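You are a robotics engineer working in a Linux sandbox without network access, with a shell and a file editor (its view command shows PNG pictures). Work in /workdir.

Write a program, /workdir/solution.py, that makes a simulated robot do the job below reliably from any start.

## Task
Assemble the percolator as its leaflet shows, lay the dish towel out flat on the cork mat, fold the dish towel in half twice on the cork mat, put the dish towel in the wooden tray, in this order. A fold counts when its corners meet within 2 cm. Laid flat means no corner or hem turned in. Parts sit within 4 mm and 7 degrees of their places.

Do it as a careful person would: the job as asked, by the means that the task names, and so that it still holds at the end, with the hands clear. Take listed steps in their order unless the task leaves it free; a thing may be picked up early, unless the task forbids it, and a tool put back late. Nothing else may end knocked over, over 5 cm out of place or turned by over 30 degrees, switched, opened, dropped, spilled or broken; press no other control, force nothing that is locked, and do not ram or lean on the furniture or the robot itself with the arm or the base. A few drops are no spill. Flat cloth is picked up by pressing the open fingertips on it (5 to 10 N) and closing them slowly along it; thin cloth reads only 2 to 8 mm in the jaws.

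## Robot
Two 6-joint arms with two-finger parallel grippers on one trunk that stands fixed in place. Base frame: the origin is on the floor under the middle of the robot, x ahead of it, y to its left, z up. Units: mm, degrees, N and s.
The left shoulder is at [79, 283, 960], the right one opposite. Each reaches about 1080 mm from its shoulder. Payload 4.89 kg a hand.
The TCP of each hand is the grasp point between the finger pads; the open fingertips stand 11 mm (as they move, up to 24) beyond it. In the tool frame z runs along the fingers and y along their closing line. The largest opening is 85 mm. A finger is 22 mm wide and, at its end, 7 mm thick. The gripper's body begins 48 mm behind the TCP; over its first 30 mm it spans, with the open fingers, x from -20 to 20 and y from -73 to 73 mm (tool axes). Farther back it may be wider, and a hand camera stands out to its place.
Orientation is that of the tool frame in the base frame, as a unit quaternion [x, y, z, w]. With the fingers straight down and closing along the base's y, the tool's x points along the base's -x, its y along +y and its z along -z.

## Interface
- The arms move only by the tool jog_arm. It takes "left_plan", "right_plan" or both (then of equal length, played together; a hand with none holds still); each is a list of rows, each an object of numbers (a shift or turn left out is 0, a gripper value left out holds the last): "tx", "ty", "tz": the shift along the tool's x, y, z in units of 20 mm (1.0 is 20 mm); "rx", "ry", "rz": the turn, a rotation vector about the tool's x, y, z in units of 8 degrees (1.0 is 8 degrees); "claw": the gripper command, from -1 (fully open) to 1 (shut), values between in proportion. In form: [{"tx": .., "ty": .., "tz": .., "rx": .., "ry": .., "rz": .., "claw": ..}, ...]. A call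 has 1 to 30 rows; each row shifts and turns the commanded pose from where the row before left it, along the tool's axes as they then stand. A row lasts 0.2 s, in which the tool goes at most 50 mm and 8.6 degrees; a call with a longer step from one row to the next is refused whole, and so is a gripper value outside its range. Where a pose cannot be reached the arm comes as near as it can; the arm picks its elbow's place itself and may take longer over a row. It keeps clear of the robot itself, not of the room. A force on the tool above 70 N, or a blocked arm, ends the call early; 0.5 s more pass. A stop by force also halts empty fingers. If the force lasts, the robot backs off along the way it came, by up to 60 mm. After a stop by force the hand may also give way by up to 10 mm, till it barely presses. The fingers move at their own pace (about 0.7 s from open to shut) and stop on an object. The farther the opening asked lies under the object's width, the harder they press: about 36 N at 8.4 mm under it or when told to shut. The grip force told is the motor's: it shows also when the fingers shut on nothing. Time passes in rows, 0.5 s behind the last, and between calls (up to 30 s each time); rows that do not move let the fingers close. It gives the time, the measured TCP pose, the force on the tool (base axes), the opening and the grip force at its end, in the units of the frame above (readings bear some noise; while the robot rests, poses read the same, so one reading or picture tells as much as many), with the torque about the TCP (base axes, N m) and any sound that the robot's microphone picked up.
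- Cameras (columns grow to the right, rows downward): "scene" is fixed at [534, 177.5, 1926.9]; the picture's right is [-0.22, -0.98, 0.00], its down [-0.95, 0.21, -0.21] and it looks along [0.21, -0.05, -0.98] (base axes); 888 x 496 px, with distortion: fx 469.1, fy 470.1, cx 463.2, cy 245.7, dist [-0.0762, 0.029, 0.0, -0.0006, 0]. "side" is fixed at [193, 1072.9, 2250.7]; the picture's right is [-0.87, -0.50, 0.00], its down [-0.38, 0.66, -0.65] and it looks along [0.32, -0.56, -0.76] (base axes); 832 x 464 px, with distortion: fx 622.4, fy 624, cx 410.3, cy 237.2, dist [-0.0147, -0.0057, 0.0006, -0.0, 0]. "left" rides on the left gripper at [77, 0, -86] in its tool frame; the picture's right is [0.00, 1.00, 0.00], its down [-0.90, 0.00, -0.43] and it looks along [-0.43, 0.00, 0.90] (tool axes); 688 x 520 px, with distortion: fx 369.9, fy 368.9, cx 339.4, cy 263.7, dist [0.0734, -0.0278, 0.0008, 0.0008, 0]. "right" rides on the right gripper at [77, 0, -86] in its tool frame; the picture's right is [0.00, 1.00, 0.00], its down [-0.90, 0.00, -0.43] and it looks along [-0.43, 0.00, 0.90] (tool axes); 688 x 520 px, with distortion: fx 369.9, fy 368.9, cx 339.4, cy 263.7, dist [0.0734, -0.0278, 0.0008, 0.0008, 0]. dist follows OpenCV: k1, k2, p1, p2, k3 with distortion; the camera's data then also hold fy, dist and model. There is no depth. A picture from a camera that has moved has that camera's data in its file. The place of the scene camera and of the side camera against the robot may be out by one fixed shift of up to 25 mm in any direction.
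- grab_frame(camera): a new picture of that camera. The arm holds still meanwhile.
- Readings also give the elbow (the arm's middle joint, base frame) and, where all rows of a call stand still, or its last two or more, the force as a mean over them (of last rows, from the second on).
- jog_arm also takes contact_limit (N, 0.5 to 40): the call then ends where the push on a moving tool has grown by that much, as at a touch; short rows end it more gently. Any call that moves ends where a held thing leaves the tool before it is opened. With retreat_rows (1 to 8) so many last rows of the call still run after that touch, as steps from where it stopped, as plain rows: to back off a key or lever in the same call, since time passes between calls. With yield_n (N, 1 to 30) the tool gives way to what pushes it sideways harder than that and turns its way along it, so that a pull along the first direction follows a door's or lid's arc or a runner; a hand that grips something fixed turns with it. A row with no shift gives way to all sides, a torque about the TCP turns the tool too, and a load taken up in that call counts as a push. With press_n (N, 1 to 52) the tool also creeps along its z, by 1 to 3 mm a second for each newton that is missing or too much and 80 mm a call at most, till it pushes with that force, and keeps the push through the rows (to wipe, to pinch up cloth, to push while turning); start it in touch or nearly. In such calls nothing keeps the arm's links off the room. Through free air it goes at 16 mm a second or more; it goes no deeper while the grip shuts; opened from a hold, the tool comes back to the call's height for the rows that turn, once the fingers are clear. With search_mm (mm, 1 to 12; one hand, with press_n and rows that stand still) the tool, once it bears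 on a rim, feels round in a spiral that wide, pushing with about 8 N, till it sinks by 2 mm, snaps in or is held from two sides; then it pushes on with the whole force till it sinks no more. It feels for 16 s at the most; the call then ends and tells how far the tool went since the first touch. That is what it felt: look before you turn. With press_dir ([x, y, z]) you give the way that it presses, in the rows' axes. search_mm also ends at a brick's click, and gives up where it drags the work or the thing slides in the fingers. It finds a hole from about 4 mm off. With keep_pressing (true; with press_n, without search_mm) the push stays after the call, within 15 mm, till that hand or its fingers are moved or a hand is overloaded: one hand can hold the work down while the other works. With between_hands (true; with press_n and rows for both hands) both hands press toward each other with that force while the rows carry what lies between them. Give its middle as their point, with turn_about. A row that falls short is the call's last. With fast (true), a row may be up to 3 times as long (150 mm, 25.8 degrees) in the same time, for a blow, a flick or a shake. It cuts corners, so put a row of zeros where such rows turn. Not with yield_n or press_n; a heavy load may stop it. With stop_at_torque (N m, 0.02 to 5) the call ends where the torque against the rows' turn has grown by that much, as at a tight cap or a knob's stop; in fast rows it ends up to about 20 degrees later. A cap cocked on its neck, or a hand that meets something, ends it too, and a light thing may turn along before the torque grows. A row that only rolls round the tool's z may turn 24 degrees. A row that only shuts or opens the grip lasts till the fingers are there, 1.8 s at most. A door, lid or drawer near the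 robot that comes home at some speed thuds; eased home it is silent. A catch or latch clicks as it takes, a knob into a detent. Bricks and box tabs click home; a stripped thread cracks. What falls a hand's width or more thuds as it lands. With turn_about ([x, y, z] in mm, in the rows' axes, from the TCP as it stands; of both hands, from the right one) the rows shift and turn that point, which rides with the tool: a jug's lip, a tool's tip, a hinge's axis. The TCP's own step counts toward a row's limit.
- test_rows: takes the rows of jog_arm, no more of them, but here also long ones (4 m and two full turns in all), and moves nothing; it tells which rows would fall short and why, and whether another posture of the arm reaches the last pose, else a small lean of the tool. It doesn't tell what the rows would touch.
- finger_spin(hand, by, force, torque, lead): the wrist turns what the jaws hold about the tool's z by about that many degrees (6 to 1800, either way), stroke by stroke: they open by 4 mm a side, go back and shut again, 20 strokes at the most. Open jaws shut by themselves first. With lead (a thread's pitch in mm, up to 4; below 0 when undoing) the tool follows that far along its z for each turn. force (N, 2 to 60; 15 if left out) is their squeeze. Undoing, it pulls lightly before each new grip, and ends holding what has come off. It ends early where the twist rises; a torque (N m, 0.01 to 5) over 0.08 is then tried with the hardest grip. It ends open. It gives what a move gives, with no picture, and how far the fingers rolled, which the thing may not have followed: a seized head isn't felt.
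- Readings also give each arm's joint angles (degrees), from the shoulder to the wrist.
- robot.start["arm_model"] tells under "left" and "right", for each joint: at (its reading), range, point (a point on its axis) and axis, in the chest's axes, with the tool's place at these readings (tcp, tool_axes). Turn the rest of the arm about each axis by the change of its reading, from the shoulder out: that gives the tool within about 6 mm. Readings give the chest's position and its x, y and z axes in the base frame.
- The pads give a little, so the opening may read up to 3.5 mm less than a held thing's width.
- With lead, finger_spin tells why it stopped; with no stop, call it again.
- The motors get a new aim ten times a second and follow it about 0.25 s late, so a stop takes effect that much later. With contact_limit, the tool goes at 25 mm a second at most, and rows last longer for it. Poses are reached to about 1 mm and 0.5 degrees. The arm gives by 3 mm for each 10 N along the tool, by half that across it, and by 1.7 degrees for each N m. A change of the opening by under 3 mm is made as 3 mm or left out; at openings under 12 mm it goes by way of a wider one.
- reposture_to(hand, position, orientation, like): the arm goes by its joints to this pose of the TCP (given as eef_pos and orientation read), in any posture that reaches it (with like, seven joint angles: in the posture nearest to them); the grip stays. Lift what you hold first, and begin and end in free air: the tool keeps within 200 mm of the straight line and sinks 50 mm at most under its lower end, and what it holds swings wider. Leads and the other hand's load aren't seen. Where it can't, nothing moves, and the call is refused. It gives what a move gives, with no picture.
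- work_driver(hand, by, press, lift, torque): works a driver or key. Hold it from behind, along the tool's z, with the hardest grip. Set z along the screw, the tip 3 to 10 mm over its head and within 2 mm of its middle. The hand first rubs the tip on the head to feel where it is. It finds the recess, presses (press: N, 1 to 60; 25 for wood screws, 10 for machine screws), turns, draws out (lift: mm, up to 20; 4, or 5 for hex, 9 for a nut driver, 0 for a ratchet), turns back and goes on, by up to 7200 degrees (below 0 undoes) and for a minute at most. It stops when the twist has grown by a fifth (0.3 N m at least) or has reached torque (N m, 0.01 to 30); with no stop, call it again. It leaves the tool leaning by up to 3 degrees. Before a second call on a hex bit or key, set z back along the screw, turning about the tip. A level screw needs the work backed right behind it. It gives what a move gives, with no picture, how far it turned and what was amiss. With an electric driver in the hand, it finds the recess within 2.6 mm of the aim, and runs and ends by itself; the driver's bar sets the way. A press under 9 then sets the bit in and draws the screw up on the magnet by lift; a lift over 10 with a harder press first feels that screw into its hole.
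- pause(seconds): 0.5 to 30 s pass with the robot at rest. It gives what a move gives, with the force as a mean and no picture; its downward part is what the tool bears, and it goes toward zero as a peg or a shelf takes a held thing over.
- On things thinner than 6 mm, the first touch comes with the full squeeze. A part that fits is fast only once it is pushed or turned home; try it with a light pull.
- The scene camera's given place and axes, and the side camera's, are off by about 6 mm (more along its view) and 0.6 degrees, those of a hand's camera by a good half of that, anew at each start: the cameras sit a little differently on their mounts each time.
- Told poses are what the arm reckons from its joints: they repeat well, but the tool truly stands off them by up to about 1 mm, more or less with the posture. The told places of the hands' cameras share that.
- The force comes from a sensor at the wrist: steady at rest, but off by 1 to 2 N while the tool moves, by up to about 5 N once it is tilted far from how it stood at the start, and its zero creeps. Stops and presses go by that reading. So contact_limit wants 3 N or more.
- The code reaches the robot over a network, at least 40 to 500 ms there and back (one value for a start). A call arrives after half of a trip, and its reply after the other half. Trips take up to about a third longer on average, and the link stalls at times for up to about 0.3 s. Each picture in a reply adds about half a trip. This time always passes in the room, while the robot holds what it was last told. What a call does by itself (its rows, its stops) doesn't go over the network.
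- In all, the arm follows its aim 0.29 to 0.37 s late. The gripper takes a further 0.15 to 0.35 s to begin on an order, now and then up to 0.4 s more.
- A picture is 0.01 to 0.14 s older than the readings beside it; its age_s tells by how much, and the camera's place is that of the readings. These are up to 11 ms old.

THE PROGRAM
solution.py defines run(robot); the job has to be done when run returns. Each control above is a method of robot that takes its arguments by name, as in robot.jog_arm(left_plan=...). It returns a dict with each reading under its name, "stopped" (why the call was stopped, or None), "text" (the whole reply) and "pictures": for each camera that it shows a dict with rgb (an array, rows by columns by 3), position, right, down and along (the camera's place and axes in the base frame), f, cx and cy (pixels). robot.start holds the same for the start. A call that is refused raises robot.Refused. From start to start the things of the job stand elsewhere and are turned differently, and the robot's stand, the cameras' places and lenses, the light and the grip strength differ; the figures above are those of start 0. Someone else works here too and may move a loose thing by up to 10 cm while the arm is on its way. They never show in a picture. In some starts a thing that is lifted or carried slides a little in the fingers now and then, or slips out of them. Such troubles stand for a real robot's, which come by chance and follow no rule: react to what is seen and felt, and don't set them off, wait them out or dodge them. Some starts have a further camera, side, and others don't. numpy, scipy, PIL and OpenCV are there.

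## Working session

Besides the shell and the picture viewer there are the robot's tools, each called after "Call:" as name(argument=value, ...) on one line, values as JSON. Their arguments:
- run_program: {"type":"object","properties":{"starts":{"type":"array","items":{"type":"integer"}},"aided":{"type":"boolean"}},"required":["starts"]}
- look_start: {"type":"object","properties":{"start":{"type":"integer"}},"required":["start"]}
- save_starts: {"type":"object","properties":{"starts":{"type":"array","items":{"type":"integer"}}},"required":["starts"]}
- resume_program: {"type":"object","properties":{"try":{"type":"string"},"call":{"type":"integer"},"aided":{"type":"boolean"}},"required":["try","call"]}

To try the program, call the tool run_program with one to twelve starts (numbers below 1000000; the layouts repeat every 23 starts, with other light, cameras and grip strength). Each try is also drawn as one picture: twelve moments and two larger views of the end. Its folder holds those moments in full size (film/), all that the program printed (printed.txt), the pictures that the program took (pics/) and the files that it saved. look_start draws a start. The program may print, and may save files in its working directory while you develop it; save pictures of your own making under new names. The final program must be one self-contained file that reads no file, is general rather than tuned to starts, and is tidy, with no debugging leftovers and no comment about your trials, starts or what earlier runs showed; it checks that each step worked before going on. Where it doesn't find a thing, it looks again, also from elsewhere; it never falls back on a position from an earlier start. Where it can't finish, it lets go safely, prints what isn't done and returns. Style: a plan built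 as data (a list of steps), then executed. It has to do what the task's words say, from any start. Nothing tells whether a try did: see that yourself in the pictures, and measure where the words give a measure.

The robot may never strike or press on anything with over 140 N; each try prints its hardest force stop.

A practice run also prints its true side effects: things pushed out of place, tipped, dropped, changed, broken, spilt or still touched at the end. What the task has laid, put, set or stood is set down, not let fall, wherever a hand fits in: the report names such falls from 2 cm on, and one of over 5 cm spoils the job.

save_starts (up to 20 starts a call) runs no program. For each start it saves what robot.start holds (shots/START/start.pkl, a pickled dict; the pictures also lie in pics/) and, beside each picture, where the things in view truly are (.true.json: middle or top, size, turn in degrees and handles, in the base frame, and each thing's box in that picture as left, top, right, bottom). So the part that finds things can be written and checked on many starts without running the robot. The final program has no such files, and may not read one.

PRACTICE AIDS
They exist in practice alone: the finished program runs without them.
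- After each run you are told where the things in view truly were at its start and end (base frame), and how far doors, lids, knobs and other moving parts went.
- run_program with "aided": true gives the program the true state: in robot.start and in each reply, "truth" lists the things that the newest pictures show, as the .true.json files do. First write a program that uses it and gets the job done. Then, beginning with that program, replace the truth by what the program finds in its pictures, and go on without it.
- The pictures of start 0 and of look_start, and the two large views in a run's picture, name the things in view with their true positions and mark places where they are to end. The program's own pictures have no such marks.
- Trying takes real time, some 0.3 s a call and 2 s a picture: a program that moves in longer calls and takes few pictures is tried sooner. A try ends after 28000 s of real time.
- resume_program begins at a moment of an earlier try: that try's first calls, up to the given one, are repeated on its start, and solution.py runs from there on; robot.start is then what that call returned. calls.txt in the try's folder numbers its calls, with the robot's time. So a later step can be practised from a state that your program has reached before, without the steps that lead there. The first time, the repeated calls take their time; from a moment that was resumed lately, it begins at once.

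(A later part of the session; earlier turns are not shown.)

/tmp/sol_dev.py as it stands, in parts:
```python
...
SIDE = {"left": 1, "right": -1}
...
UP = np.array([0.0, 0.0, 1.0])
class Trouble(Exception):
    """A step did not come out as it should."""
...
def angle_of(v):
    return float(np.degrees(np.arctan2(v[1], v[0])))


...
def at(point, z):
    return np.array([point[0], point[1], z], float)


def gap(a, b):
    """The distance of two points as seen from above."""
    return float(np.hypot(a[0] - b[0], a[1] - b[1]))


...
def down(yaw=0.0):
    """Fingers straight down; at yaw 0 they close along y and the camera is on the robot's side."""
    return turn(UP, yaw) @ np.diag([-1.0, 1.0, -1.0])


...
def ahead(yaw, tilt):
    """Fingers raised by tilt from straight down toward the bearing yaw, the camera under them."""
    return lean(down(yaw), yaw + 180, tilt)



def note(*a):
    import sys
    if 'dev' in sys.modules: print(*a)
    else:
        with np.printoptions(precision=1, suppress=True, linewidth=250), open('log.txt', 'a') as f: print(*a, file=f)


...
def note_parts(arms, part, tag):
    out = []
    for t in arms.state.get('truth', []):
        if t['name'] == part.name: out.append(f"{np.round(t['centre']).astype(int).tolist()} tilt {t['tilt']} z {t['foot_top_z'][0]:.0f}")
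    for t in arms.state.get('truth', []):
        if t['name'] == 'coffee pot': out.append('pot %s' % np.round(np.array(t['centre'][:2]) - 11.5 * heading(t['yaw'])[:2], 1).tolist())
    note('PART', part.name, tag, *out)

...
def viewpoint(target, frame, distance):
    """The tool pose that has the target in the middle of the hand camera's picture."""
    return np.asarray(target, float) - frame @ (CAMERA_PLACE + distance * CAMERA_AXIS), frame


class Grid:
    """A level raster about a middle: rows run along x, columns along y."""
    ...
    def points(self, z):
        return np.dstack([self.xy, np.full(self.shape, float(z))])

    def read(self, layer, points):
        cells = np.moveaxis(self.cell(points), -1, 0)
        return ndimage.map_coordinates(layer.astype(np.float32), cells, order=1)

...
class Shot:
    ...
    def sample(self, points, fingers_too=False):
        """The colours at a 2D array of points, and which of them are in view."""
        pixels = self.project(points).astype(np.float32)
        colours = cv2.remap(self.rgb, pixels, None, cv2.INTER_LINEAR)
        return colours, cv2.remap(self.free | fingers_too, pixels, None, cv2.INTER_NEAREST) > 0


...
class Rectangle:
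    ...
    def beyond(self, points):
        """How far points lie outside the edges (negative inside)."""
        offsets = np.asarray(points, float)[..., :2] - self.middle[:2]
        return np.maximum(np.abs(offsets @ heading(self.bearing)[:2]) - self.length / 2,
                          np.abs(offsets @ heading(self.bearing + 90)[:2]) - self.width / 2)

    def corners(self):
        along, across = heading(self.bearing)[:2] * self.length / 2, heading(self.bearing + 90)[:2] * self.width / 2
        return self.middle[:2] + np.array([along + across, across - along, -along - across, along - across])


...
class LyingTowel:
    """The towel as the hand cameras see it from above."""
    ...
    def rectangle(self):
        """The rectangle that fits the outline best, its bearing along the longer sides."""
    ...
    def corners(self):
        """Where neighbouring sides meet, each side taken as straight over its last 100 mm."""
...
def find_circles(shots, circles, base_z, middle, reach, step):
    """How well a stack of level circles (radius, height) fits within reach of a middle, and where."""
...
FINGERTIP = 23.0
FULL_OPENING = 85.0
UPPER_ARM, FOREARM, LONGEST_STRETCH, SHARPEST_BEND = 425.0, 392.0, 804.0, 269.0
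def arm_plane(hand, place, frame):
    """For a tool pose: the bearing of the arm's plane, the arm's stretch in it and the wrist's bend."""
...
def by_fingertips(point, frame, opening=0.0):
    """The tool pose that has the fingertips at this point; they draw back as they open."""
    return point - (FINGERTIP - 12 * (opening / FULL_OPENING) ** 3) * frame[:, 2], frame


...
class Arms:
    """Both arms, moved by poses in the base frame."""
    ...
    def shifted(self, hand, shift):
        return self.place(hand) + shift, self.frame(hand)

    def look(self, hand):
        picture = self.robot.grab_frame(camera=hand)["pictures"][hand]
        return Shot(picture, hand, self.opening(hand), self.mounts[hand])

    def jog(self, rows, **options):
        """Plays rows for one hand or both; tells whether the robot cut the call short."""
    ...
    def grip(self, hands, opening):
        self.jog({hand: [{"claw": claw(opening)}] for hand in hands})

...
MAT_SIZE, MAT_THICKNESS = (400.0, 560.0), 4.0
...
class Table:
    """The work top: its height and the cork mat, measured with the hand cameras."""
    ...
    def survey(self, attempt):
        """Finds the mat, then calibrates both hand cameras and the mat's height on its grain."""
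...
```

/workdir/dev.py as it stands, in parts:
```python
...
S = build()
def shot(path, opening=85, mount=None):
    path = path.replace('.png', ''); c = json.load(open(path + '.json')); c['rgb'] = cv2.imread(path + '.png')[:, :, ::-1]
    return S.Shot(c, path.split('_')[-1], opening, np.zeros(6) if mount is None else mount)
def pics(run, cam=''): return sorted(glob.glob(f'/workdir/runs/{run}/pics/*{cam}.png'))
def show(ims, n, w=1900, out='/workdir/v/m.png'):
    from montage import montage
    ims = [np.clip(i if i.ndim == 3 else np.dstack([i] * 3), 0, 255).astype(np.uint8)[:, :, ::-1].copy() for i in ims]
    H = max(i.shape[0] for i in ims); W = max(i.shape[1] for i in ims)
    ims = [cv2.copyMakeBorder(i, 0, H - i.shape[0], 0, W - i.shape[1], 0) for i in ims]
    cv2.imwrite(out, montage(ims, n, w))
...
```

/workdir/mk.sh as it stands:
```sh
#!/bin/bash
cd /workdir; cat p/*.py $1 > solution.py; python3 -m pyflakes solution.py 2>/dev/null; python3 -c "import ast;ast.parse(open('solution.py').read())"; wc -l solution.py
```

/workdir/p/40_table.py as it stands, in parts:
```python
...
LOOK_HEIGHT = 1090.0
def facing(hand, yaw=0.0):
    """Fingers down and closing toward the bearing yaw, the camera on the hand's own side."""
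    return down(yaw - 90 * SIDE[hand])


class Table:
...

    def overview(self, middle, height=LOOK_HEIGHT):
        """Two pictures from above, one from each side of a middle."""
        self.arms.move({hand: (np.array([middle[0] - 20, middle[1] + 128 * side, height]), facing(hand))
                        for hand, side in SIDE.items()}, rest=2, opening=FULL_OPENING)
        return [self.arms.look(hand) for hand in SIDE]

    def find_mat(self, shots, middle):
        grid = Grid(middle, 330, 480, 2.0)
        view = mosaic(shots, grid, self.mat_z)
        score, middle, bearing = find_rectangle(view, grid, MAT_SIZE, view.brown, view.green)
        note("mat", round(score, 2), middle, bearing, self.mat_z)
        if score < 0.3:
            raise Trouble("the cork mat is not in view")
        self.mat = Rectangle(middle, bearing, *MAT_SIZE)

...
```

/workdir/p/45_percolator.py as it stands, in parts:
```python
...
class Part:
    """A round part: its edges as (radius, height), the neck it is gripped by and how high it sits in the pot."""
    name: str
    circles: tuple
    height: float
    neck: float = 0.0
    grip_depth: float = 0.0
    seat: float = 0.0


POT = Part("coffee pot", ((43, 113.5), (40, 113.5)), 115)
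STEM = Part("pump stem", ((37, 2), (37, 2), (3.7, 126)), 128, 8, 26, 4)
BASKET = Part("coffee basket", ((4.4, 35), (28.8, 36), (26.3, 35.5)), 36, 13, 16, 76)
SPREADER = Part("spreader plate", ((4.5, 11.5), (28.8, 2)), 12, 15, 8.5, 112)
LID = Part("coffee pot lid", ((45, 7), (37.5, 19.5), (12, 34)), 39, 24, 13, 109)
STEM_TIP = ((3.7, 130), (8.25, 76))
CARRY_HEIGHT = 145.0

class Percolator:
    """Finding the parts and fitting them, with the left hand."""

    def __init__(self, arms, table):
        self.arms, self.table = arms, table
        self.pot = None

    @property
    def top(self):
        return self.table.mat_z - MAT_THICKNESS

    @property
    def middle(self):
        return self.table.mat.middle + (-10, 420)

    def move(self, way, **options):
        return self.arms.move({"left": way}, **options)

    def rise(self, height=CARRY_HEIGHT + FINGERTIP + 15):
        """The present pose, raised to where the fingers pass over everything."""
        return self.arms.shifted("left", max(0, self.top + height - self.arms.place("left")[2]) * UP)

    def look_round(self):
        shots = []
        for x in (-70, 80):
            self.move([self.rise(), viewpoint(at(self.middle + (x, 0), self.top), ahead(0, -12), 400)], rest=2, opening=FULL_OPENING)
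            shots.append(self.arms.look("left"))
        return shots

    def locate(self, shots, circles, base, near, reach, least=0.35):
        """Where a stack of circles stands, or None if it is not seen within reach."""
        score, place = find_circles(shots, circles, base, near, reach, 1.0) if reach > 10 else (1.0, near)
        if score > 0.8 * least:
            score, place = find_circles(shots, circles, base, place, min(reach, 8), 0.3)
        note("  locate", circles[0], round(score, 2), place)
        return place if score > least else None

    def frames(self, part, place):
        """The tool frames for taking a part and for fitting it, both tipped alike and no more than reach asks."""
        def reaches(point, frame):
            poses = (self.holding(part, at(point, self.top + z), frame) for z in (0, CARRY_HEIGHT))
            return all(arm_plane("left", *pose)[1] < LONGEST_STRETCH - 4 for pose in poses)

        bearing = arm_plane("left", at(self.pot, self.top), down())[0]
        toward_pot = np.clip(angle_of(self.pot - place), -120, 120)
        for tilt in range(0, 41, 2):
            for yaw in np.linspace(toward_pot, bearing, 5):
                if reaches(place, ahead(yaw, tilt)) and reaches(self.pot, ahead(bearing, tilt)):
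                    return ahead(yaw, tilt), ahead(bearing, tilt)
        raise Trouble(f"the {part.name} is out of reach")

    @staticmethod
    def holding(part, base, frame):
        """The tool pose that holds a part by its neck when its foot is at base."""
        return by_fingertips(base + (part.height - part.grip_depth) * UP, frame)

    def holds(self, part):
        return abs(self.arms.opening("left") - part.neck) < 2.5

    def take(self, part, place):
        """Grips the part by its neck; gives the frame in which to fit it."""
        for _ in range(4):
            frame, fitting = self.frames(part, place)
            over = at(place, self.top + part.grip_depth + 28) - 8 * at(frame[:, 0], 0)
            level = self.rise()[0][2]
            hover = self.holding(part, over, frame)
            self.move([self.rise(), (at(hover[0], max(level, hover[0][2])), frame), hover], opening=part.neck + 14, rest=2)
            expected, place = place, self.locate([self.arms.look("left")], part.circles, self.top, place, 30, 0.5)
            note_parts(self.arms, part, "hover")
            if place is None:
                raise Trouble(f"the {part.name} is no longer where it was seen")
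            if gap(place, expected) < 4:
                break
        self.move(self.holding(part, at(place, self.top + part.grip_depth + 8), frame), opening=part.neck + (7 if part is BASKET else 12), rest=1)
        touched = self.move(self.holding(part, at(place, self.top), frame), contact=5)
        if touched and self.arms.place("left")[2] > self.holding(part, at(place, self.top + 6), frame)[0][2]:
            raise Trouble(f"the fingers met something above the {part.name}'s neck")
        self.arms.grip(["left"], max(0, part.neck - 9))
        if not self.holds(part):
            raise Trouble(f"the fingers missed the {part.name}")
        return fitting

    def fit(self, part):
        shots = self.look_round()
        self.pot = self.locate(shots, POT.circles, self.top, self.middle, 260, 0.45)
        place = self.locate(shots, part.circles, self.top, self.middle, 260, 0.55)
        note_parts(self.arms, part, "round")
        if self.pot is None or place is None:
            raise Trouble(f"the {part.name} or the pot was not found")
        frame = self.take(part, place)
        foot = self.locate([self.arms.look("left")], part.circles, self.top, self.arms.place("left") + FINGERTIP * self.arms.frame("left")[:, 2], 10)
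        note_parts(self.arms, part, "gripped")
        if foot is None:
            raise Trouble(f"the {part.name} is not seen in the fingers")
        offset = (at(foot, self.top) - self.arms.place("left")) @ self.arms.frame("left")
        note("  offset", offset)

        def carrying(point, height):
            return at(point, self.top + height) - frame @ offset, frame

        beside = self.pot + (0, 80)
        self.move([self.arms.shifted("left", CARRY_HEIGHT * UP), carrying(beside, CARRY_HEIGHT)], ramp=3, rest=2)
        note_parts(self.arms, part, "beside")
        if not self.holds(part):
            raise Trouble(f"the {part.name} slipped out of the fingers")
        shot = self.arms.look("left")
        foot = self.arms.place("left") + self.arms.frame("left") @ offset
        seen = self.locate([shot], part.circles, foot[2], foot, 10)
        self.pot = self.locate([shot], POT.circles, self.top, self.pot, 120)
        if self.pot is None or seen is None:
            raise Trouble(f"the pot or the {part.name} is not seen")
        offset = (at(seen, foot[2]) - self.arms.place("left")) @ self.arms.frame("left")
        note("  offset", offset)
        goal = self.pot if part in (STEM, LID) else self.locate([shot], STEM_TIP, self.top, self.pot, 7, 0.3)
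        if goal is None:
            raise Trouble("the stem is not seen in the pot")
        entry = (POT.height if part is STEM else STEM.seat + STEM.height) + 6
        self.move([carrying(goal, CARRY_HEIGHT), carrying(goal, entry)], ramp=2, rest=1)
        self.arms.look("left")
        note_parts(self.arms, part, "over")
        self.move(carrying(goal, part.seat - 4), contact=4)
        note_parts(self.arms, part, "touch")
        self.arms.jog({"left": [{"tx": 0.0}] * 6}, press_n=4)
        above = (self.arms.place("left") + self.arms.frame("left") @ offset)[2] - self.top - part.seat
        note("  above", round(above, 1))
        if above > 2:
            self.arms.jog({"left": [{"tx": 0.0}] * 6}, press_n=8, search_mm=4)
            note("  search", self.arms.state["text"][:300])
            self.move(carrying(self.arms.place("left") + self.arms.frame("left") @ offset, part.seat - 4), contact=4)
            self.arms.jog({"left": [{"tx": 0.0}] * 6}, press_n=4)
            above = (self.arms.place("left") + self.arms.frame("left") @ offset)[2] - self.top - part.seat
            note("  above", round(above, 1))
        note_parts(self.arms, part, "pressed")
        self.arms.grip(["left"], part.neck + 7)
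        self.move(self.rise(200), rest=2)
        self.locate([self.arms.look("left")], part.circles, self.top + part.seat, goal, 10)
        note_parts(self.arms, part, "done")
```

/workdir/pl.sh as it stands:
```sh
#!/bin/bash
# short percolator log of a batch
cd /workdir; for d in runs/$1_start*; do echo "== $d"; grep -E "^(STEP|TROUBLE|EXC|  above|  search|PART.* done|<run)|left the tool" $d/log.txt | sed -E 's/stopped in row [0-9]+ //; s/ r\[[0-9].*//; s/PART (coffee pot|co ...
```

```bash
cd /workdir && python3 - <<'E'
s=open('p/45_percolator.py').read()
head=s[:s.index('class Percolator:')]
body='''class Percolator:
    """Finding the parts and fitting them, with the left hand."""

    def __init__(self, arms, table):
        self.arms, self.table = arms, table
        self.pot = None
        self.way_back = []

    @property
    def top(self):
        return self.table.mat_z - MAT_THICKNESS

    @property
    def middle(self):
        return self.table.mat.middle + (-10, 420)

    def move(self, way, **options):
        return self.arms.move({"left": way}, **options)

    def risen(self, height=CARRY_HEIGHT + FINGERTIP + 15):
        """The present pose, raised to where the fingers pass over everything."""
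        return self.arms.shifted("left", max(0, self.top + height - self.arms.place("left")[2]) * UP)

    # -- looking

    def look_round(self, middle):
        shots = []
        for x in (-70, 80):
            self.move([self.risen(), viewpoint(at(middle + (x, 0), self.top), ahead(0, -12), 400)],
                      rest=2, opening=FULL_OPENING)
            shots.append(self.arms.look("left"))
        return shots

    @staticmethod
    def locate(shots, circles, near, reach, least=0.35):
        """Where a stack of circles stands, at the height of 'near' and within reach of it; else None."""
        score, place = find_circles(shots, circles, near[2], near, reach, 1.0) if reach > 10 else (1.0, near)
        if score > 0.8 * least:
            score, place = find_circles(shots, circles, near[2], place, min(reach, 8), 0.3)
        note("  locate", circles[0], round(score, 2), place)
        return at(place, near[2]) if score > least else None

    def find_pot(self):
        """Finds the pot; gives the pictures that show it and the table round it."""
        for shift in ((0, 0), (40, -120), (40, 120)):
            shots = self.look_round(self.middle + shift)
            self.pot = self.locate(shots, POT.circles, at(self.middle + shift, self.top), 260, 0.45)
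            if self.pot is not None:
                return shots
        raise Trouble("the coffee pot was not found")

    def in_pot(self, part):
        """Where the part's foot is, if it is seen on the pot; two slanting views give its height."""
        shots, bearing = [], arm_plane("left", self.pot, down())[0]
        place = self.pot + (part.seat + part.height + 75) * UP
        for yaw in (-45, 45):
            self.move([self.risen(), (place, down(bearing + yaw))], rest=2, opening=FULL_OPENING)
            shots.append(self.arms.look("left"))
        circles = STEM_TOP if part is STEM else part.circles
        heights = self.top + part.seat + np.arange(-1.5, 10, 1.5)
        fits = [(*find_circles(shots, circles, z, self.pot, 8, 0.4), z) for z in heights]
        score, place, z = max(fits, key=lambda fit: fit[0])
        rim = self.locate(shots, POT.circles, self.pot, 8) if part is not LID else None
        self.pot = self.pot if rim is None else rim
        note("  in pot", np.array([f[0] for f in fits]) * 100, place - self.pot[:2], z - self.top - part.seat)
        note_parts(self.arms, part, "done")
        return at(place, z) if score > 0.42 else None

    def sits(self, part, foot):
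        return foot is not None and foot[2] - self.top - part.seat < 2 and gap(foot, self.pot) < 4.5

    def find(self, part):
        """Where the part's foot is, on the table, on the mat or on the pot."""
        shots = self.find_pot()
        foot = self.locate(shots, part.circles, at(self.middle, self.top), 260, 0.55)
        note_parts(self.arms, part, "round")
        if foot is not None and gap(foot, self.pot) > 50:
            return at(foot, self.table.mat_z if self.table.mat.beyond(foot) < 0 else self.top)
        foot = self.in_pot(part)
        if foot is None:
            raise Trouble(f"the {part.name} was not found")
        return foot

    # -- handling

    @staticmethod
    def holding(part, foot, frame):
        """The tool pose that has a part by its neck."""
        return by_fingertips(foot + (part.height - part.grip_depth) * UP, frame)

    def holds(self, part):
        return abs(self.arms.opening("left") - part.neck) < 2.5

    def frames(self, part, foot):
        """The tool frames for taking a part and for fitting it, tipped alike and no more than reach asks."""
        def reaches(point, frame):
            poses = (self.holding(part, point + z * UP, frame) for z in (0, self.top + CARRY_HEIGHT - point[2]))
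            return all(arm_plane("left", *pose)[1] < LONGEST_STRETCH - 4 for pose in poses)

        bearing = arm_plane("left", self.pot, down())[0]
        distance = gap(foot, self.pot)
        toward_pot = np.clip(angle_of(self.pot - foot), -130, 130) if distance > 50 else bearing
        for tilt in range(16 if 50 < distance < 100 and part is not STEM else 0, 41, 2):
            for yaw in np.linspace(toward_pot, bearing, 5):
                if reaches(foot, ahead(yaw, tilt)) and reaches(self.pot, ahead(bearing, tilt)):
                    return ahead(yaw, tilt), ahead(bearing, tilt)
        raise Trouble(f"the {part.name} is out of reach")

    def take(self, part, foot):
        """Grips the part by its neck; gives where its foot is, and the frame in which to fit it."""
        circles = STEM_TOP if part is STEM and gap(foot, self.pot) < 50 else part.circles
        for _ in range(4):
            frame, fitting = self.frames(part, foot)
            place, _ = self.holding(part, foot + (part.grip_depth + 28) * UP - 8 * at(frame[:, 0], 0), frame)
            self.move([self.risen(), (at(place, max(self.risen()[0][2], place[2])), frame), (place, frame)],
                      opening=part.neck + 14, rest=2)
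            expected, foot = foot, self.locate([self.arms.look("left")], circles, foot, 30, 0.45)
            note_parts(self.arms, part, "hover")
            if foot is None:
                raise Trouble(f"the {part.name} is no longer where it was seen")
            if gap(foot, expected) < 4:
                break
        self.move(self.holding(part, foot + (part.grip_depth + 8) * UP, frame), opening=part.neck + part.play, rest=1)
        place, _ = self.holding(part, foot, frame)
        if self.move((place, frame), contact=5) and self.arms.place("left")[2] > place[2] + 6:
            raise Trouble(f"the fingers met something above the {part.name}'s neck")
        self.arms.grip(["left"], max(0, part.neck - 9))
        if not self.holds(part):
            raise Trouble(f"the fingers missed the {part.name}")
        self.way_back = [self.arms.shifted("left", (self.top + CARRY_HEIGHT - foot[2]) * UP), self.arms.shifted("left", 0)]
        return foot, fitting

    def sink(self, search=None):
        """Presses gently along the upright till the held part sinks no further."""
        press = {"press_n": 5, "press_dir": (-UP @ self.arms.frame("left")).tolist()}
        if search:
            self.arms.jog({"left": [{"tx": 0.0}] * 4}, **{**press, "press_n": 8}, search_mm=search)
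        for _ in range(6):
            before = self.arms.place("left")[2]
            self.arms.jog({"left": [{"tx": 0.0}] * 5}, **press)
            if before - self.arms.place("left")[2] < 1:
                return

    def insert(self, part, offset, frame):
        """Brings the held part, whose foot lies at offset in the tool's axes, to its seat; tells if it got there."""
        def foot():
            return self.arms.place("left") + self.arms.frame("left") @ offset

        def carrying(point, height):
            return at(point, self.top + height) - frame @ offset, frame

        self.move([self.arms.shifted("left", (self.top + CARRY_HEIGHT - foot()[2]) * UP),
                   carrying(self.pot + (0, 80, 0), CARRY_HEIGHT)], pace=35, ramp=3, rest=2)
        note_parts(self.arms, part, "beside")
        if not self.holds(part):
            raise Trouble(f"the {part.name} slipped out of the fingers")
        shots = [self.arms.look("left")]
        held, pot = self.locate(shots, part.circles, foot(), 25, 0.3), self.locate(shots, POT.circles, self.pot, 120)
        if held is None or pot is None:
            raise Trouble(f"the {part.name} in the fingers, or the pot, is not seen")
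        offset = (held - self.arms.place("left")) @ self.arms.frame("left")
        note("  offset", offset)
        self.pot = goal = pot
        if part in (BASKET, SPREADER):
            tip = self.locate(shots, STEM_TOP, pot + STEM.seat * UP, 6, 0.3)
            goal = pot if tip is None else tip
        entry = (POT.height if part in (STEM, LID) else STEM.seat + STEM.height) + 4
        self.move([carrying(goal, CARRY_HEIGHT), carrying(goal, entry)], pace=25, ramp=2, rest=1)
        for _ in range(3):
            note("  off", (goal - foot())[:2])
            if gap(goal, foot()) > 0.4:
                self.move(self.arms.shifted("left", at(goal - foot(), 0)), rest=1)
        note_parts(self.arms, part, "over")
        self.move(self.arms.shifted("left", (self.top + part.seat - 3 - foot()[2]) * UP), contact=4)
        for search in (None, 3, 5):
            if not self.holds(part):
                raise Trouble(f"the {part.name} slipped out of the fingers")
            self.sink(search)
            above = foot()[2] - self.top - part.seat
            note("  above", round(above, 1), (goal - foot())[:2])
            if above < 2:
                break
        return above < 8

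    def fit(self, part, attempt):
        foot = self.find(part)
        if self.sits(part, foot):
            return
        foot, frame = self.take(part, foot)
        offset = (foot - self.arms.place("left")) @ self.arms.frame("left")
        if not any(self.insert(part, offset, frame) for _ in range(3)):
            raise Trouble(f"the {part.name} would not go in")
        self.way_back = []
        self.arms.grip(["left"], part.neck + 7)
        if not self.sits(part, self.in_pot(part)):
            raise Trouble(f"the {part.name} does not sit in its place")

    def let_go(self):
        """Puts back a part that is still held, and lifts the hand clear."""
        if self.way_back and any(self.holds(part) for part in PARTS):
            above, (place, frame) = self.way_back
            self.move([self.risen(above[0][2] - self.top), above, (place + 12 * UP, frame)], pace=30, ramp=2)
            self.move((place - 6 * UP, frame), contact=4)
        self.way_back = []
        self.arms.grip(["left"], min(FULL_OPENING, self.arms.opening("left") + 8))
        self.move(self.risen())
'''
head=head.replace('''    seat: float = 0.0
''','''    play: float = 12.0
    seat: float = 0.0
''').replace('128, 8, 26, 4)','128, 8, 26, seat=4)').replace('36, 13, 16, 76)','36, 13, 16, play=7, seat=76)').replace('12, 15, 8.5, 112)','12, 15, 8.5, seat=112)').replace('39, 24, 13, 109)','39, 24, 13, seat=109)').replace('STEM_TIP = ((3.7, 130), (8.25, 76))','PARTS = (STEM, BASKET, SPREADER, LID)\nSTEM_TOP = ((3.7, 126), (8.25, 72))')
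open('p/45_percolator.py','w').write(head+body)
E
cat > x/perc.py <<'E'


def run(robot):
    import traceback
    arms = Arms(robot); table = Table(arms); perc = Percolator(arms, table)
    try:
        table.survey(0)
        arms.move({"right": (np.array([600., -350, 1050]), down())})
        for part in PARTS:
            for k in range(3):
                note('STEP', part.name, k)
                try:
                    perc.fit(part, k); break
                except Trouble as e:
                    note('TROUBLE', e)
                    perc.let_go()
            else:
                break
    except Exception:
        note('EXC', traceback.format_exc())
E
./mk.sh x/perc.py; sed -i 's/|  search|/|  in pot|/' pl.sh
```

```text
1520 solution.py
```

Call:
run_program(starts=[30,33,34,37,39,43], aided=true)

```text
start 30: the program ran to its end; ended at 175 s after 101 calls; force stops 0; side effects: none; picture: runs/032_start30/film.png
truly, at the start (base frame, mm): coffee pot middle [907.0, 400.0, 797.0], turned -8.0 degrees; pump stem middle [657.0, 534.0, 804.0], turned 176.0 degrees; coffee basket middle [661.0, 424.0, 758.0], turned -71.0 degrees; spreader plate middle [770.0, 366.0, 746.0], turned 45.0 degrees; coffee pot lid middle [815.0, 577.0, 759.0], turned 160.0 degrees; dish towel middle [846.0, 116.0, 768.0], its own corners [[718.0, 92.0, 747.0], [821.0, 95.0, 745.0], [985.0, 114.0, 745.0], [822.0, 55.0, 745.0]], 19% lying open; cork mat top [810.0, 40.0, 744.0], turned -90.0 degrees; wooden tray top [790.0, -383.0, 746.0], turned -90.0 degrees
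truly, at the end (base frame, mm): coffee pot middle [906.0, 400.0, 797.0], turned -6.0 degrees; pump stem middle [894.0, 401.0, 808.0], turned -145.0 degrees; coffee basket middle [894.0, 400.0, 834.0], turned -56.0 degrees; spreader plate middle [894.0, 400.0, 858.0], turned 33.0 degrees; coffee pot lid middle [895.0, 403.0, 868.0], turned -125.0 degrees; dish towel middle [846.0, 116.0, 768.0], its own corners [[718.0, 92.0, 747.0], [821.0, 95.0, 745.0], [985.0, 114.0, 745.0], [822.0, 55.0, 745.0]], 19% lying open; cork mat top [810.0, 40.0, 744.0], turned -90.0 degrees; wooden tray top [790.0, -383.0, 746.0], turned -90.0 degrees; percolator leaflet middle [1140.0, 233.0, 873.0], turned -90.0 degrees; wooden tray middle [790.0, -383.0, 757.0], turned -90.0 degrees

start 33: the program ran to its end; ended at 209 s after 110 calls; force stops 0; side effects: none; picture: runs/032_start33/film.png
truly, at the start (base frame, mm): coffee pot middle [936.0, 398.0, 797.0], turned -148.0 degrees; pump stem middle [664.0, 463.0, 804.0], turned -159.0 degrees; coffee basket middle [772.0, 534.0, 758.0], turned -158.0 degrees; spreader plate middle [678.0, 348.0, 746.0], turned 71.0 degrees; coffee pot lid middle [789.0, 417.0, 759.0], turned -177.0 degrees; dish towel middle [833.0, 55.0, 766.0], its own corners [[706.0, 19.0, 745.0], [811.0, 37.0, 745.0], [981.0, 49.0, 745.0], [867.0, 104.0, 745.0]], 18% lying open; cork mat top [810.0, -10.0, 744.0], turned -90.0 degrees; wooden tray top [790.0, -433.0, 746.0], turned -90.0 degrees
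truly, at the end (base frame, mm): coffee pot middle [936.0, 398.0, 797.0], turned -148.0 degrees; pump stem middle [946.0, 403.0, 808.0], turned -140.0 degrees; coffee basket middle [947.0, 404.0, 834.0], turned -123.0 degrees; spreader plate middle [946.0, 403.0, 858.0], turned 77.0 degrees; coffee pot lid middle [945.0, 404.0, 868.0], turned -164.0 degrees; dish towel middle [833.0, 55.0, 766.0], its own corners [[706.0, 19.0, 745.0], [811.0, 37.0, 745.0], [981.0, 49.0, 745.0], [867.0, 104.0, 745.0]], 18% lying open; cork mat top [810.0, -10.0, 744.0], turned -90.0 degrees; wooden tray top [790.0, -433.0, 746.0], turned -90.0 degrees; percolator leaflet middle [1140.0, 138.0, 873.0], turned -89.0 degrees; wooden tray middle [790.0, -433.0, 757.0], turned -90.0 degrees

start 34: the program ran to its end; ended at 207 s after 106 calls; force stops 0; side effects: none; picture: runs/032_start34/film.png
truly, at the start (base frame, mm): coffee pot middle [918.0, 437.0, 797.0], turned 87.0 degrees; pump stem middle [661.0, 491.0, 804.0], turned -82.0 degrees; coffee basket middle [669.0, 351.0, 758.0], turned 126.0 degrees; spreader plate middle [775.0, 357.0, 746.0], turned -79.0 degrees; coffee pot lid middle [787.0, 477.0, 759.0], turned 50.0 degrees; dish towel middle [812.0, -35.0, 767.0], its own corners [[683.0, -23.0, 754.0], [784.0, -34.0, 745.0], [950.0, -41.0, 747.0], [787.0, -86.0, 782.0]], 20% lying open; cork mat top [810.0, -10.0, 744.0], turned -90.0 degrees; wooden tray top [790.0, -433.0, 746.0], turned -90.0 degrees
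truly, at the end (base frame, mm): coffee pot middle [917.0, 439.0, 797.0], turned 87.0 degrees; pump stem middle [917.0, 429.0, 808.0], turned -59.0 degrees; coffee basket middle [918.0, 429.0, 834.0], turned 94.0 degrees; spreader plate middle [918.0, 429.0, 858.0], turned -104.0 degrees; coffee pot lid middle [917.0, 427.0, 868.0], turned 86.0 degrees; dish towel middle [812.0, -35.0, 767.0], its own corners [[683.0, -23.0, 754.0], [784.0, -34.0, 745.0], [950.0, -41.0, 747.0], [787.0, -86.0, 782.0]], 20% lying open; cork mat top [810.0, -10.0, 744.0], turned -90.0 degrees; wooden tray top [790.0, -433.0, 746.0], turned -90.0 degrees; percolator leaflet middle [1133.0, 181.0, 873.0], turned -87.0 degrees; wooden tray middle [790.0, -433.0, 757.0], turned -90.0 degrees

start 37: the program ran to its end; ended at 214 s after 103 calls; force stops 0; side effects: none; picture: runs/032_start37/film.png
truly, at the start (base frame, mm): coffee pot middle [891.0, 314.0, 797.0], turned -15.0 degrees; pump stem middle [723.0, 445.0, 804.0], turned -17.0 degrees; coffee basket middle [633.0, 307.0, 758.0], turned -15.0 degrees; spreader plate middle [730.0, 344.0, 746.0], turned 110.0 degrees; coffee pot lid middle [833.0, 438.0, 759.0], turned -87.0 degrees; dish towel middle [849.0, -154.0, 766.0], its own corners [[733.0, -100.0, 759.0], [814.0, -141.0, 745.0], [985.0, -183.0, 745.0], [802.0, -185.0, 797.0]], 17% lying open; cork mat top [810.0, -60.0, 744.0], turned -90.0 degrees; wooden tray top [790.0, -483.0, 746.0], turned -90.0 degrees
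truly, at the end (base frame, mm): coffee pot middle [891.0, 314.0, 797.0], turned -14.0 degrees; pump stem middle [880.0, 316.0, 808.0], turned 21.0 degrees; coffee basket middle [880.0, 316.0, 834.0], turned -17.0 degrees; spreader plate middle [879.0, 316.0, 858.0], turned 115.0 degrees; coffee pot lid middle [879.0, 317.0, 868.0], turned -12.0 degrees; dish towel middle [849.0, -154.0, 766.0], its own corners [[733.0, -100.0, 759.0], [814.0, -141.0, 745.0], [985.0, -183.0, 745.0], [802.0, -185.0, 797.0]], 17% lying open; cork mat top [810.0, -60.0, 744.0], turned -90.0 degrees; wooden tray top [790.0, -483.0, 746.0], turned -90.0 degrees; percolator leaflet middle [1129.0, 77.0, 873.0], turned -91.0 degrees; wooden tray middle [790.0, -483.0, 757.0], turned -90.0 degrees

start 39: the program ran to its end; ended at 202 s after 117 calls; force stops 0; side effects: none; picture: runs/032_start39/film.png
truly, at the start (base frame, mm): coffee pot middle [918.0, 322.0, 797.0], turned 49.0 degrees; pump stem middle [707.0, 497.0, 804.0], turned 74.0 degrees; coffee basket middle [663.0, 364.0, 758.0], turned -157.0 degrees; spreader plate middle [784.0, 392.0, 746.0], turned 170.0 degrees; coffee pot lid middle [843.0, 506.0, 759.0], turned 86.0 degrees; dish towel middle [850.0, -49.0, 766.0], its own corners [[715.0, -16.0, 745.0], [800.0, -64.0, 745.0], [939.0, -98.0, 745.0], [803.0, -1.0, 758.0]], 20% lying open; cork mat top [810.0, -10.0, 744.0], turned -90.0 degrees; wooden tray top [790.0, -433.0, 746.0], turned -90.0 degrees
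truly, at the end (base frame, mm): coffee pot middle [915.0, 323.0, 797.0], turned 52.0 degrees; pump stem middle [907.0, 312.0, 808.0], turned 122.0 degrees; coffee basket middle [907.0, 312.0, 834.0], turned -141.0 degrees; spreader plate middle [907.0, 312.0, 858.0], turned -154.0 degrees; coffee pot lid middle [908.0, 315.0, 868.0], turned 166.0 degrees; dish towel middle [850.0, -49.0, 766.0], its own corners [[715.0, -16.0, 745.0], [800.0, -64.0, 745.0], [939.0, -98.0, 745.0], [803.0, -1.0, 758.0]], 20% lying open; cork mat top [810.0, -10.0, 744.0], turned -90.0 degrees; wooden tray top [790.0, -433.0, 746.0], turned -90.0 degrees; percolator leaflet middle [1129.0, 122.0, 873.0], turned -88.0 degrees; wooden tray middle [790.0, -433.0, 757.0], turned -90.0 degrees

start 43: the program ran to its end; ended at 195 s after 109 calls; force stops 0; side effects: none; picture: runs/032_start43/film.png
truly, at the start (base frame, mm): coffee pot middle [921.0, 246.0, 797.0], turned 171.0 degrees; pump stem middle [646.0, 258.0, 804.0], turned 145.0 degrees; coffee basket middle [693.0, 419.0, 758.0], turned 180.0 degrees; spreader plate middle [791.0, 263.0, 746.0], turned -178.0 degrees; coffee pot lid middle [823.0, 399.0, 759.0], turned -81.0 degrees; dish towel middle [843.0, -179.0, 764.0], its own corners [[759.0, -91.0, 766.0], [816.0, -155.0, 745.0], [962.0, -236.0, 747.0], [794.0, -278.0, 745.0]], 21% lying open; cork mat top [810.0, -110.0, 744.0], turned -90.0 degrees; wooden tray top [790.0, -533.0, 746.0], turned -90.0 degrees
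truly, at the end (base frame, mm): coffee pot middle [923.0, 246.0, 797.0], turned 170.0 degrees; pump stem middle [934.0, 243.0, 808.0], turned 143.0 degrees; coffee basket middle [935.0, 243.0, 834.0], turned -160.0 degrees; spreader plate middle [934.0, 243.0, 858.0], turned -173.0 degrees; coffee pot lid middle [933.0, 242.0, 868.0], turned -19.0 degrees; dish towel middle [843.0, -179.0, 764.0], its own corners [[759.0, -91.0, 766.0], [816.0, -155.0, 745.0], [962.0, -236.0, 747.0], [794.0, -278.0, 745.0]], 21% lying open; cork mat top [810.0, -110.0, 744.0], turned -90.0 degrees; wooden tray top [790.0, -533.0, 746.0], turned -90.0 degrees; percolator leaflet middle [1129.0, 108.0, 873.0], turned -89.0 degrees; wooden tray middle [790.0, -533.0, 757.0], turned -90.0 degrees
```

```bash
cd /workdir && ./pl.sh 032 | sed -E 's/ +/ /g; s/\. / /g'; grep -h "  off " runs/032_start30/log.txt runs/032_start33/log.txt | tr -d '\n'
```

```text
== runs/032_start30
#stem 0| above -0.4 [ 0.1 -0.1]| in pot [64.9 71.6 71.3 63.5 49.7 39.2 36.4 33.1] [-1.4 -0.5] 0.0|stem done [895, 401, 808] tilt 0 z 744 pot [895.6, 401.6]
#basket 0| above -0.2 [-0.2 -0.6]| in pot [61.8 68.6 63.4 57.4 51 43.8 38.8 38.5] [-0.5 -2 ] 0.0|basket done [896, 401, 834] tilt 0 z 816 pot [895.6, 401.6]
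#plate 0| above -0.5 [-0.2 0.4]| in pot [48.3 58.1 60.2 55 50.8 46.7 40.6 37 ] [-1.7 -2.6] 1.5|plate done [895, 400, 858] tilt 0 z 852 pot [895.6, 401.6]
#lid 0| above 4.1 [ 0.2 -0.4]| above -1.1 [-0.6 -3.3]| in pot [65.9 74.1 76.1 72.2 64.4 54.3 46.3 40.1] [-1.6 3 ] 1.5|lid done [895, 403, 868] tilt 0 z 849 pot [894.6, 401.2]|
== runs/032_start33
#stem 0| above -0.1 [ 0.2 -0.2]| in pot [73 72.2 64.5 49 38.8 36.7 35.1 35.2] [ 0.1 -0.8] -1.5|stem done [946, 403, 808] tilt 0 z 744 pot [945.8, 404.1]
#basket 0|TROUBLE the coffee basket is no longer where it was seen
#basket 1| above 0.1 [-0.2 -0.2]| in pot [64.5 68.5 61.2 54.4 46.8 38.8 35.4 33.7] [ 0.5 -0.6] 0.0|basket done [947, 404, 834] tilt 0 z 816 pot [945.8, 404.1]
#plate 0| above -0.1 [-0.2 -0.2]| in pot [50.6 58.6 54.7 45.3 42.1 36.6 31.4 26.4] [-0 -1.] 0.0|plate done [946, 403, 858] tilt 0 z 852 pot [945.8, 404.1]
#lid 0| above -0.2 [ 0.3 -0.4]| in pot [64.5 73.8 72.8 63.3 50.4 39.3 33.3 29.1] [-0.7 0.3] 0.0|lid done [945, 404, 868] tilt 0 z 849 pot [945.8, 404.1]|
== runs/032_start34
#stem 0| above -0.1 [-0.1 -0.4]| in pot [68.6 72.9 67.8 54.8 40.8 36.8 34.7 34.3] [-1.1 0.3] 0.0|stem done [918, 427, 808] tilt 0 z 744 pot [917.4, 425.5]
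#basket 0| above -0.2 [ 0.2 -0.2]| in pot [60.1 68.9 62.9 52.2 48.1 40.9 36.5 36.5] [2.2 2.2] 0.0|basket done [919, 428, 834] tilt 0 z 816 pot [917.4, 425.5]
#plate 0| above -0.2 [ 0 -0.5]| in pot [47.6 59 57.1 47.6 44.9 40 36.2 34.9] [1.2 0.9] 0.0|plate done [919, 427, 858] tilt 0 z 852 pot [917.4, 425.5]
#lid 0| above 3.4 [-0.4 -1 ]| above -1.5 [-2 -2.3]| in pot [67.1 75.9 76.5 68.8 58 47.2 39.7 34.9] [1 2.1] 1.5|lid done [917, 427, 868] tilt 0 z 849 pot [916.4, 427.5]|
== runs/032_start37
#stem 0| above -0.7 [-0.1 0.1]| in pot [64.6 73.9 75.1 67.7 50.3 43.3 38.1 37.6] [-2.6 -0.8] 1.5|stem done [879, 316, 808] tilt 0 z 744 pot [879.9, 317.0]
#basket 0| above -0.4 [-0.2 -0 ]| in pot [59.1 71.8 69.8 56.3 51.3 43.9 39.1 37.8] [-0.1 -1.4] 0.0|basket done [880, 316, 834] tilt 0 z 816 pot [879.9, 317.0]
#plate 0| above -0.1 [-0.2 -0.1]| in pot [51.3 64.3 65.8 58 48.4 45.8 41.9 36.5] [-1.1 -0.9] 1.5|plate done [879, 316, 858] tilt 0 z 852 pot [879.9, 317.0]
#lid 0| above 4.7 [-0.7 -0.1]| above -0.9 [ 1.5 -1.9]| in pot [63.3 72.5 75.1 70.5 60.5 50 42.9 37.4] [-2.7 1.6] 1.5|lid done [879, 317, 868] tilt 0 z 849 pot [879.8, 316.8]|
== runs/032_start39
#stem 0| above 0.1 [ 0.1 -0 ]| in pot [63.2 70 71.3 67.6 58.4 40.9 37.8 35.1] [-1.9 -1.5] 1.5|stem done [909, 312, 808] tilt 0 z 744 pot [910.5, 313.3]
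#basket 0| above -0.3 [0.2 0 ]| in pot [59.2 68.2 68.1 59.7 52.5 47.6 45.4 40.7] [-1.5 -1.6] 0.0|basket done [909, 312, 834] tilt 0 z 816 pot [910.5, 313.3]
#plate 0|TROUBLE the fingers missed the spreader plate
#plate 1| above -0.1 [-0.2 -0.7]| in pot [49 56.1 60 57.9 51.5 47.2 41.4 38.5] [-1.4 -2.3] 1.5|plate done [909, 311, 858] tilt 0 z 852 pot [910.5, 313.3]
#lid 0| above 4.7 [-0.4 1 ]| above -1.9 [ 1.6 -3.7]| in pot [61.8 70 72.2 69 62.3 52.7 43.9 37.9] [-3 2.5] 1.5|lid done [908, 315, 868] tilt 0 z 849 pot [907.9, 313.9]|
== runs/032_start43
#stem 0| above -0.7 [-0.6 -0.5]| in pot [70.7 73.7 70.9 60.2 45.1 38 35.7 36.6] [-0.2 -1 ] 0.0|stem done [932, 243, 808] tilt 0 z 744 pot [932.4, 244.2]
#basket 0| above -0.7 [-0 -0.2]| in pot [58 68.3 62.6 51.2 46.1 38.2 35.7 34.4] [-0 -1.1] 0.0|basket done [933, 243, 834] tilt 0 z 816 pot [932.4, 244.2]
#plate 0| above -0.3 [-0.2 -0.1]| in pot [51.6 61.6 62.2 56.4 47.4 41.9 36.7 34.5] [-0.6 -0.9] 1.5|plate done [932, 243, 858] tilt 0 z 852 pot [932.4, 244.2]
#lid 0| above 3.2 [-0.2 -0.1]| above -4.5 [-0.7 0.5]| in pot [65.8 74.4 75.8 69.6 57 45.9 38.3 34.8] [-0 -1.] 1.5|lid done [933, 242, 868] tilt 0 z 849 pot [934.3, 244.0]|
  off [-1.  -0.4]  off [0.3 0.1]  off [0.3 0.1]  off [-0.2 -0.2]  off [-0.2 -0.2]  off [-0.2 -0.2]  off [0.2 0.6]  off [0.1 0.5]  off [-0.6 -1. ]  off [-0.1 -0.3]  off [-0.1 -0.3]  off [-0.1 -0.3]  off [ 0.3 -0.8]  off [-0.5 -0.4]  off [0.  0.5]  off [-0.1 -0.1]  off [-0.1 -0.1]  off [-0.1 -0.1]  off [ 0.5 -0.3]  off [-0.1  0.1]  off [-0.1  0.1]  off [0.4 0.6]  off [-0.5 -0.4]  off [0.1 1. ]
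```

```bash
cd /workdir && cat > t_fit.py <<'E'
from dev import *
import re
S.note=lambda *a:None
def load(run):
    log=open(f'runs/{run}/log.txt').read()
    m=np.array([float(x) for x in re.findall(r'calibrate \[(.*?)\]',log)[-1].split()])
    sh=[shot(f,85,m[:6]) for f in pics(run,'left')]
    return log,sh,m[12]-4
def near(sh,p,after=0):
    return min(sh,key=lambda s:np.linalg.norm(s.tool_place-p))
if __name__=='__main__':
  res={}
  for r in (30,33,34,37,39,43):
    log,sh,top=load(f'032_start{r}')
    # pairs of in_pot shots
    idx=[i for i in range(len(sh)-1) if np.linalg.norm(sh[i].tool_place-sh[i+1].tool_place)<4 and abs(sh[i].tool_frame[:,0]@sh[i+1].tool_frame[:,0])<.3]
    for name,i,seat,circ in (('pot',idx[0],0,S.POT.circles),('pot',idx[1],0,S.POT.circles),('stem',idx[0],4,S.STEM_TOP),('basket',idx[1],76,S.BASKET.circles),('spr',idx[2],112,S.SPREADER.circles),('lid',idx[3],109,S.LID.circles)):
        two=sh[i:i+2]; c=two[0].tool_place
        for rad,h in circ:
            best=max((S.find_circles(two,[(rad+dr,h+dh)],top+seat,c,4,.4)[0],dr,dh) for dr in (-.8,-.4,0,.4,.8) for dh in (-2,-1,0,1,2,3))
            res.setdefault((name,rad,h),[]).append(best)
  for k,v in res.items(): v=np.array(v); print(k,v.mean(0).round(2),v.std(0).round(2))
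E
time python3 t_fit.py
```

```text
Traceback (most recent call last):
  File "/workdir/t_fit.py", line 17, in <module>
    for name,i,seat,circ in (('pot',idx[0],0,S.POT.circles),('pot',idx[1],0,S.POT.circles),('stem',idx[0],4,S.STEM_TOP),('basket',idx[1],76,S.BASKET.circles),('spr',idx[2],112,S.SPREADER.circles),('lid',idx[3],109,S.LID.circles)):
                                                                                                                                                                                                           ~~~^^^
IndexError: list index out of range

real	0m22.465s
user	0m21.650s
sys	0m0.987s
```

```bash
cd /workdir && sed -i 's/sh\[i+1\].tool_place)<4 and abs(sh\[i\].tool_frame\[:,0\]@sh\[i+1\].tool_frame\[:,0\])<.3\]/sh[i+1].tool_place)<8 and abs(sh[i].tool_frame[:,0]@sh[i+1].tool_frame[:,0])<.4]; print(idx)/' t_fit.py && time python3 t_fit.py
```

```text
[11, 17, 23, 29]
[11, 20, 26, 32]
[11, 17, 23, 29]
[11, 17, 23, 29]
[11, 17, 26, 32]
[11, 17, 23, 29]
('pot', 43, 113.5) [ 0.72 -0.17  0.92] [0.02 0.41 0.49]
('pot', 40, 113.5) [0.73 0.77 1.42] [0.02 0.11 0.49]
('stem', 3.7, 126) [0.84 0.33 0.33] [0.02 0.15 0.75]
('stem', 8.25, 72) [0.65 0.07 0.83] [0.01 0.15 1.21]
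('basket', 4.4, 35) [0.53 0.13 1.17] [0.03 0.38 1.86]
('basket', 28.8, 36) [0.9  0.33 0.33] [0.01 0.15 0.47]
('basket', 26.3, 35.5) [0.79 0.   0.17] [0.03 0.23 0.69]
('spr', 4.5, 11.5) [0.47 0.6  1.83] [0.03 0.45 1.77]
('spr', 28.8, 2) [0.9  0.4  0.67] [0.01 0.   0.75]
('lid', 45, 7) [ 0.76 -0.07  1.33] [0.01 0.15 0.75]
('lid', 37.5, 19.5) [ 0.76 -0.47  1.67] [0.02 0.15 0.75]
('lid', 12, 34) [ 0.78 -0.07  1.5 ] [0.02 0.15 0.5 ]
real	1m4.250s
user	1m3.450s
sys	0m0.960s
```

```bash
cd /workdir && python3 - <<'E'
s=open('p/45_percolator.py').read()
for a,b in [('((43, 113.5), (40, 113.5))','((43, 114.5), (40.7, 115))'),('((37, 2), (37, 2), (3.7, 126))','((37, 2), (37, 2), (4, 126.3))'),
 ('((4.4, 35), (28.8, 36), (26.3, 35.5))','((4.5, 36), (29.1, 36.2), (26.3, 35.7))'),('((4.5, 11.5), (28.8, 2))','((4.6, 12), (29.1, 2.5))'),
 ('((45, 7), (37.5, 19.5), (12, 34))','((45, 8.3), (37, 21), (12, 35.5))'),('((3.7, 126), (8.25, 72))','((4, 126.3), (8.3, 72.8))'),
 ('foot[2] - self.top - part.seat < 2 and gap(foot, self.pot) < 4.5','foot[2] - self.top - part.seat < 2 and gap(foot, self.pot) < 9'),
 ('''        rim = self.locate(shots, POT.circles, self.pot, 8) if part is not LID else None
        self.pot = self.pot if rim is None else rim
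''','')]:
    assert a in s,a; s=s.replace(a,b)
open('p/45_percolator.py','w').write(s)

s=open('p/40_table.py').read()
a=s[s.index('    def overview'):s.index('    def find_mat')]
b='''    def overview(self, middle, height=LOOK_HEIGHT):
        """Two pictures from above, one from each side of a middle, as far as the arms reach across."""
        x = np.clip(middle[0] - 20, 600, 840)
        self.arms.move({hand: (np.array([x, side * max(side * middle[1] + 128, -130), height]), facing(hand))
                        for hand, side in SIDE.items()}, rest=2, opening=FULL_OPENING)
        return [self.arms.look(hand) for hand in SIDE]

'''
s=s.replace(a,b); open('p/40_table.py','w').write(s)
E
python3 - <<'E'
import sys; sys.path.insert(0,'/workdir')
from dev import *
import glob,re
for run in sorted(glob.glob('/workdir/runs/02[0-9]_*')):
    L=open(run+'/log.txt').read().split('\n')
    print(run[-10:],[l.split(']')[1][:34] for l in L if l.startswith('  seen')], 'stowed' in ''.join(L), len(glob.glob(run+'/pics/*.png')))
E
```

```text
020_start2 [] False 1
021_start2 [] False 1
022_start2 [' b-89 408x294 flaw 7 area 0.95 Tru'] False 5
023_start2 [' b-89 408x294 flaw 8 area 0.95 Tru'] False 5
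024_start2 [' b-89 408x294 flaw 8 area 0.95 Tru', ' b89 412x295 flaw 6 area 0.97 True', ' b1 299x206 flaw 7 area 0.49 True', ' b-1 308x207 flaw 15 area 0.51 Tru'] False 11
025_start2 [] False 1
026_start2 [' b1 299x206 flaw 7 area 0.49 True', ' b-0 309x207 flaw 15 area 0.51 Tru', ' b89 208x152 flaw 6 area 0.25 True', ' b-1 210x150 flaw 6 area 0.25 True', ' b-1 211x151 flaw 14 area 0.26 Tru'] True 18
027_start2 [' b1 299x206 flaw 6 area 0.49 True', ' b-0 309x207 flaw 15 area 0.51 Tru'] False 4
028_start2 [' b1 299x206 flaw 6 area 0.49 True', ' b-0 308x207 flaw 15 area 0.51 Tru'] False 4
029_start2 [' b1 299x206 flaw 6 area 0.49 True', ' b-0 309x207 flaw 15 area 0.51 Tru'] False 4
```

```bash
cd /workdir && cat > views.py <<'E'
from dev import *
import re
S.note=lambda *a:None
def views(run,mount=None):
    """all overview pairs of a run after calibration, as (shots, middle, z)"""
    log=open(f'runs/{run}/log.txt').read()
    c=re.findall(r'calibrate \[(.*?)\]',log)
    m=np.array([float(x) for x in c[-1].split()]) if c else np.array([-.2,.3,-.1,-1.4,-3.3,-4.8,0,-.2,-.2,-.9,.8,-2.1,743.8])
    fs=[f for f in pics(run) if ('left' in f or 'right' in f) and not f.split('/')[-1].startswith('000')]
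    out=[]
    for a,b in zip(fs,fs[1:]):
        na,nb=int(a.split('/')[-1].split('_')[0]),int(b.split('/')[-1].split('_')[0])
        if 'left' in a and 'right' in b and nb==na+1 and (na>20 or not c):
            ca=json.load(open(a[:-4]+'.json'))
            if ca['along'][2]<-.85 and ca['along'][1]<-.35 and ca['position'][2]>1150:
                sh=[shot(a,85,m[:6]),shot(b,85,m[6:12])]
                out.append((na,sh,(sh[0].tool_place+sh[1].tool_place)[:2]/2+(20,0),m[12]+2))
    return out
def picture(sh,mid,z,half=(200,260)):
    g=S.Grid(mid,*half,1.0); ims=[s.sample(g.points(z)) for s in sh]
    left=(g.xy[...,1]>mid[1])&ims[0][1]|~ims[1][1]
    return np.where(left[...,None],ims[0][0],ims[1][0])[::-1,::-1].copy()
E
cat > t_corner.py <<'E'
from views import *
import sys
ims=[]
for run in sys.argv[1:]:
    for n,sh,mid,z in views(run):
        try: seen=S.LyingTowel(sh,mid,z)
        except S.Trouble: continue
        if seen.area<.84*121300: continue
        r=seen.rectangle(); C=seen.corners()
        order=sorted(range(4),key=lambda k:(C[k][0]>r.middle[0],-C[k][1]))
        miss=[np.linalg.norm(seen.outline-C[k],axis=1).min() for k in order]
        d=r.beyond(seen.outline); near=seen.outline[:,0]<r.middle[0]
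        txt='%s %d %.0fx%.0f'%(run[-7:],n,r.length,r.width); t2='%s n%.0f f%.0f'%(np.round(miss).astype(int),np.abs(d[near]).max(),np.abs(d[~near]).max())
        im=picture(sh,r.middle,z,(185,240)); cv2.putText(im,txt,(5,20),0,.7,(255,255,0),2); cv2.putText(im,t2,(5,362),0,.7,(255,255,0),2); ims.append(im)
print(len(ims)); show(ims[:20],5,1900)
E
python3 t_corner.py $(cd runs; ls -d 017* 024*)
```

```text
41
```

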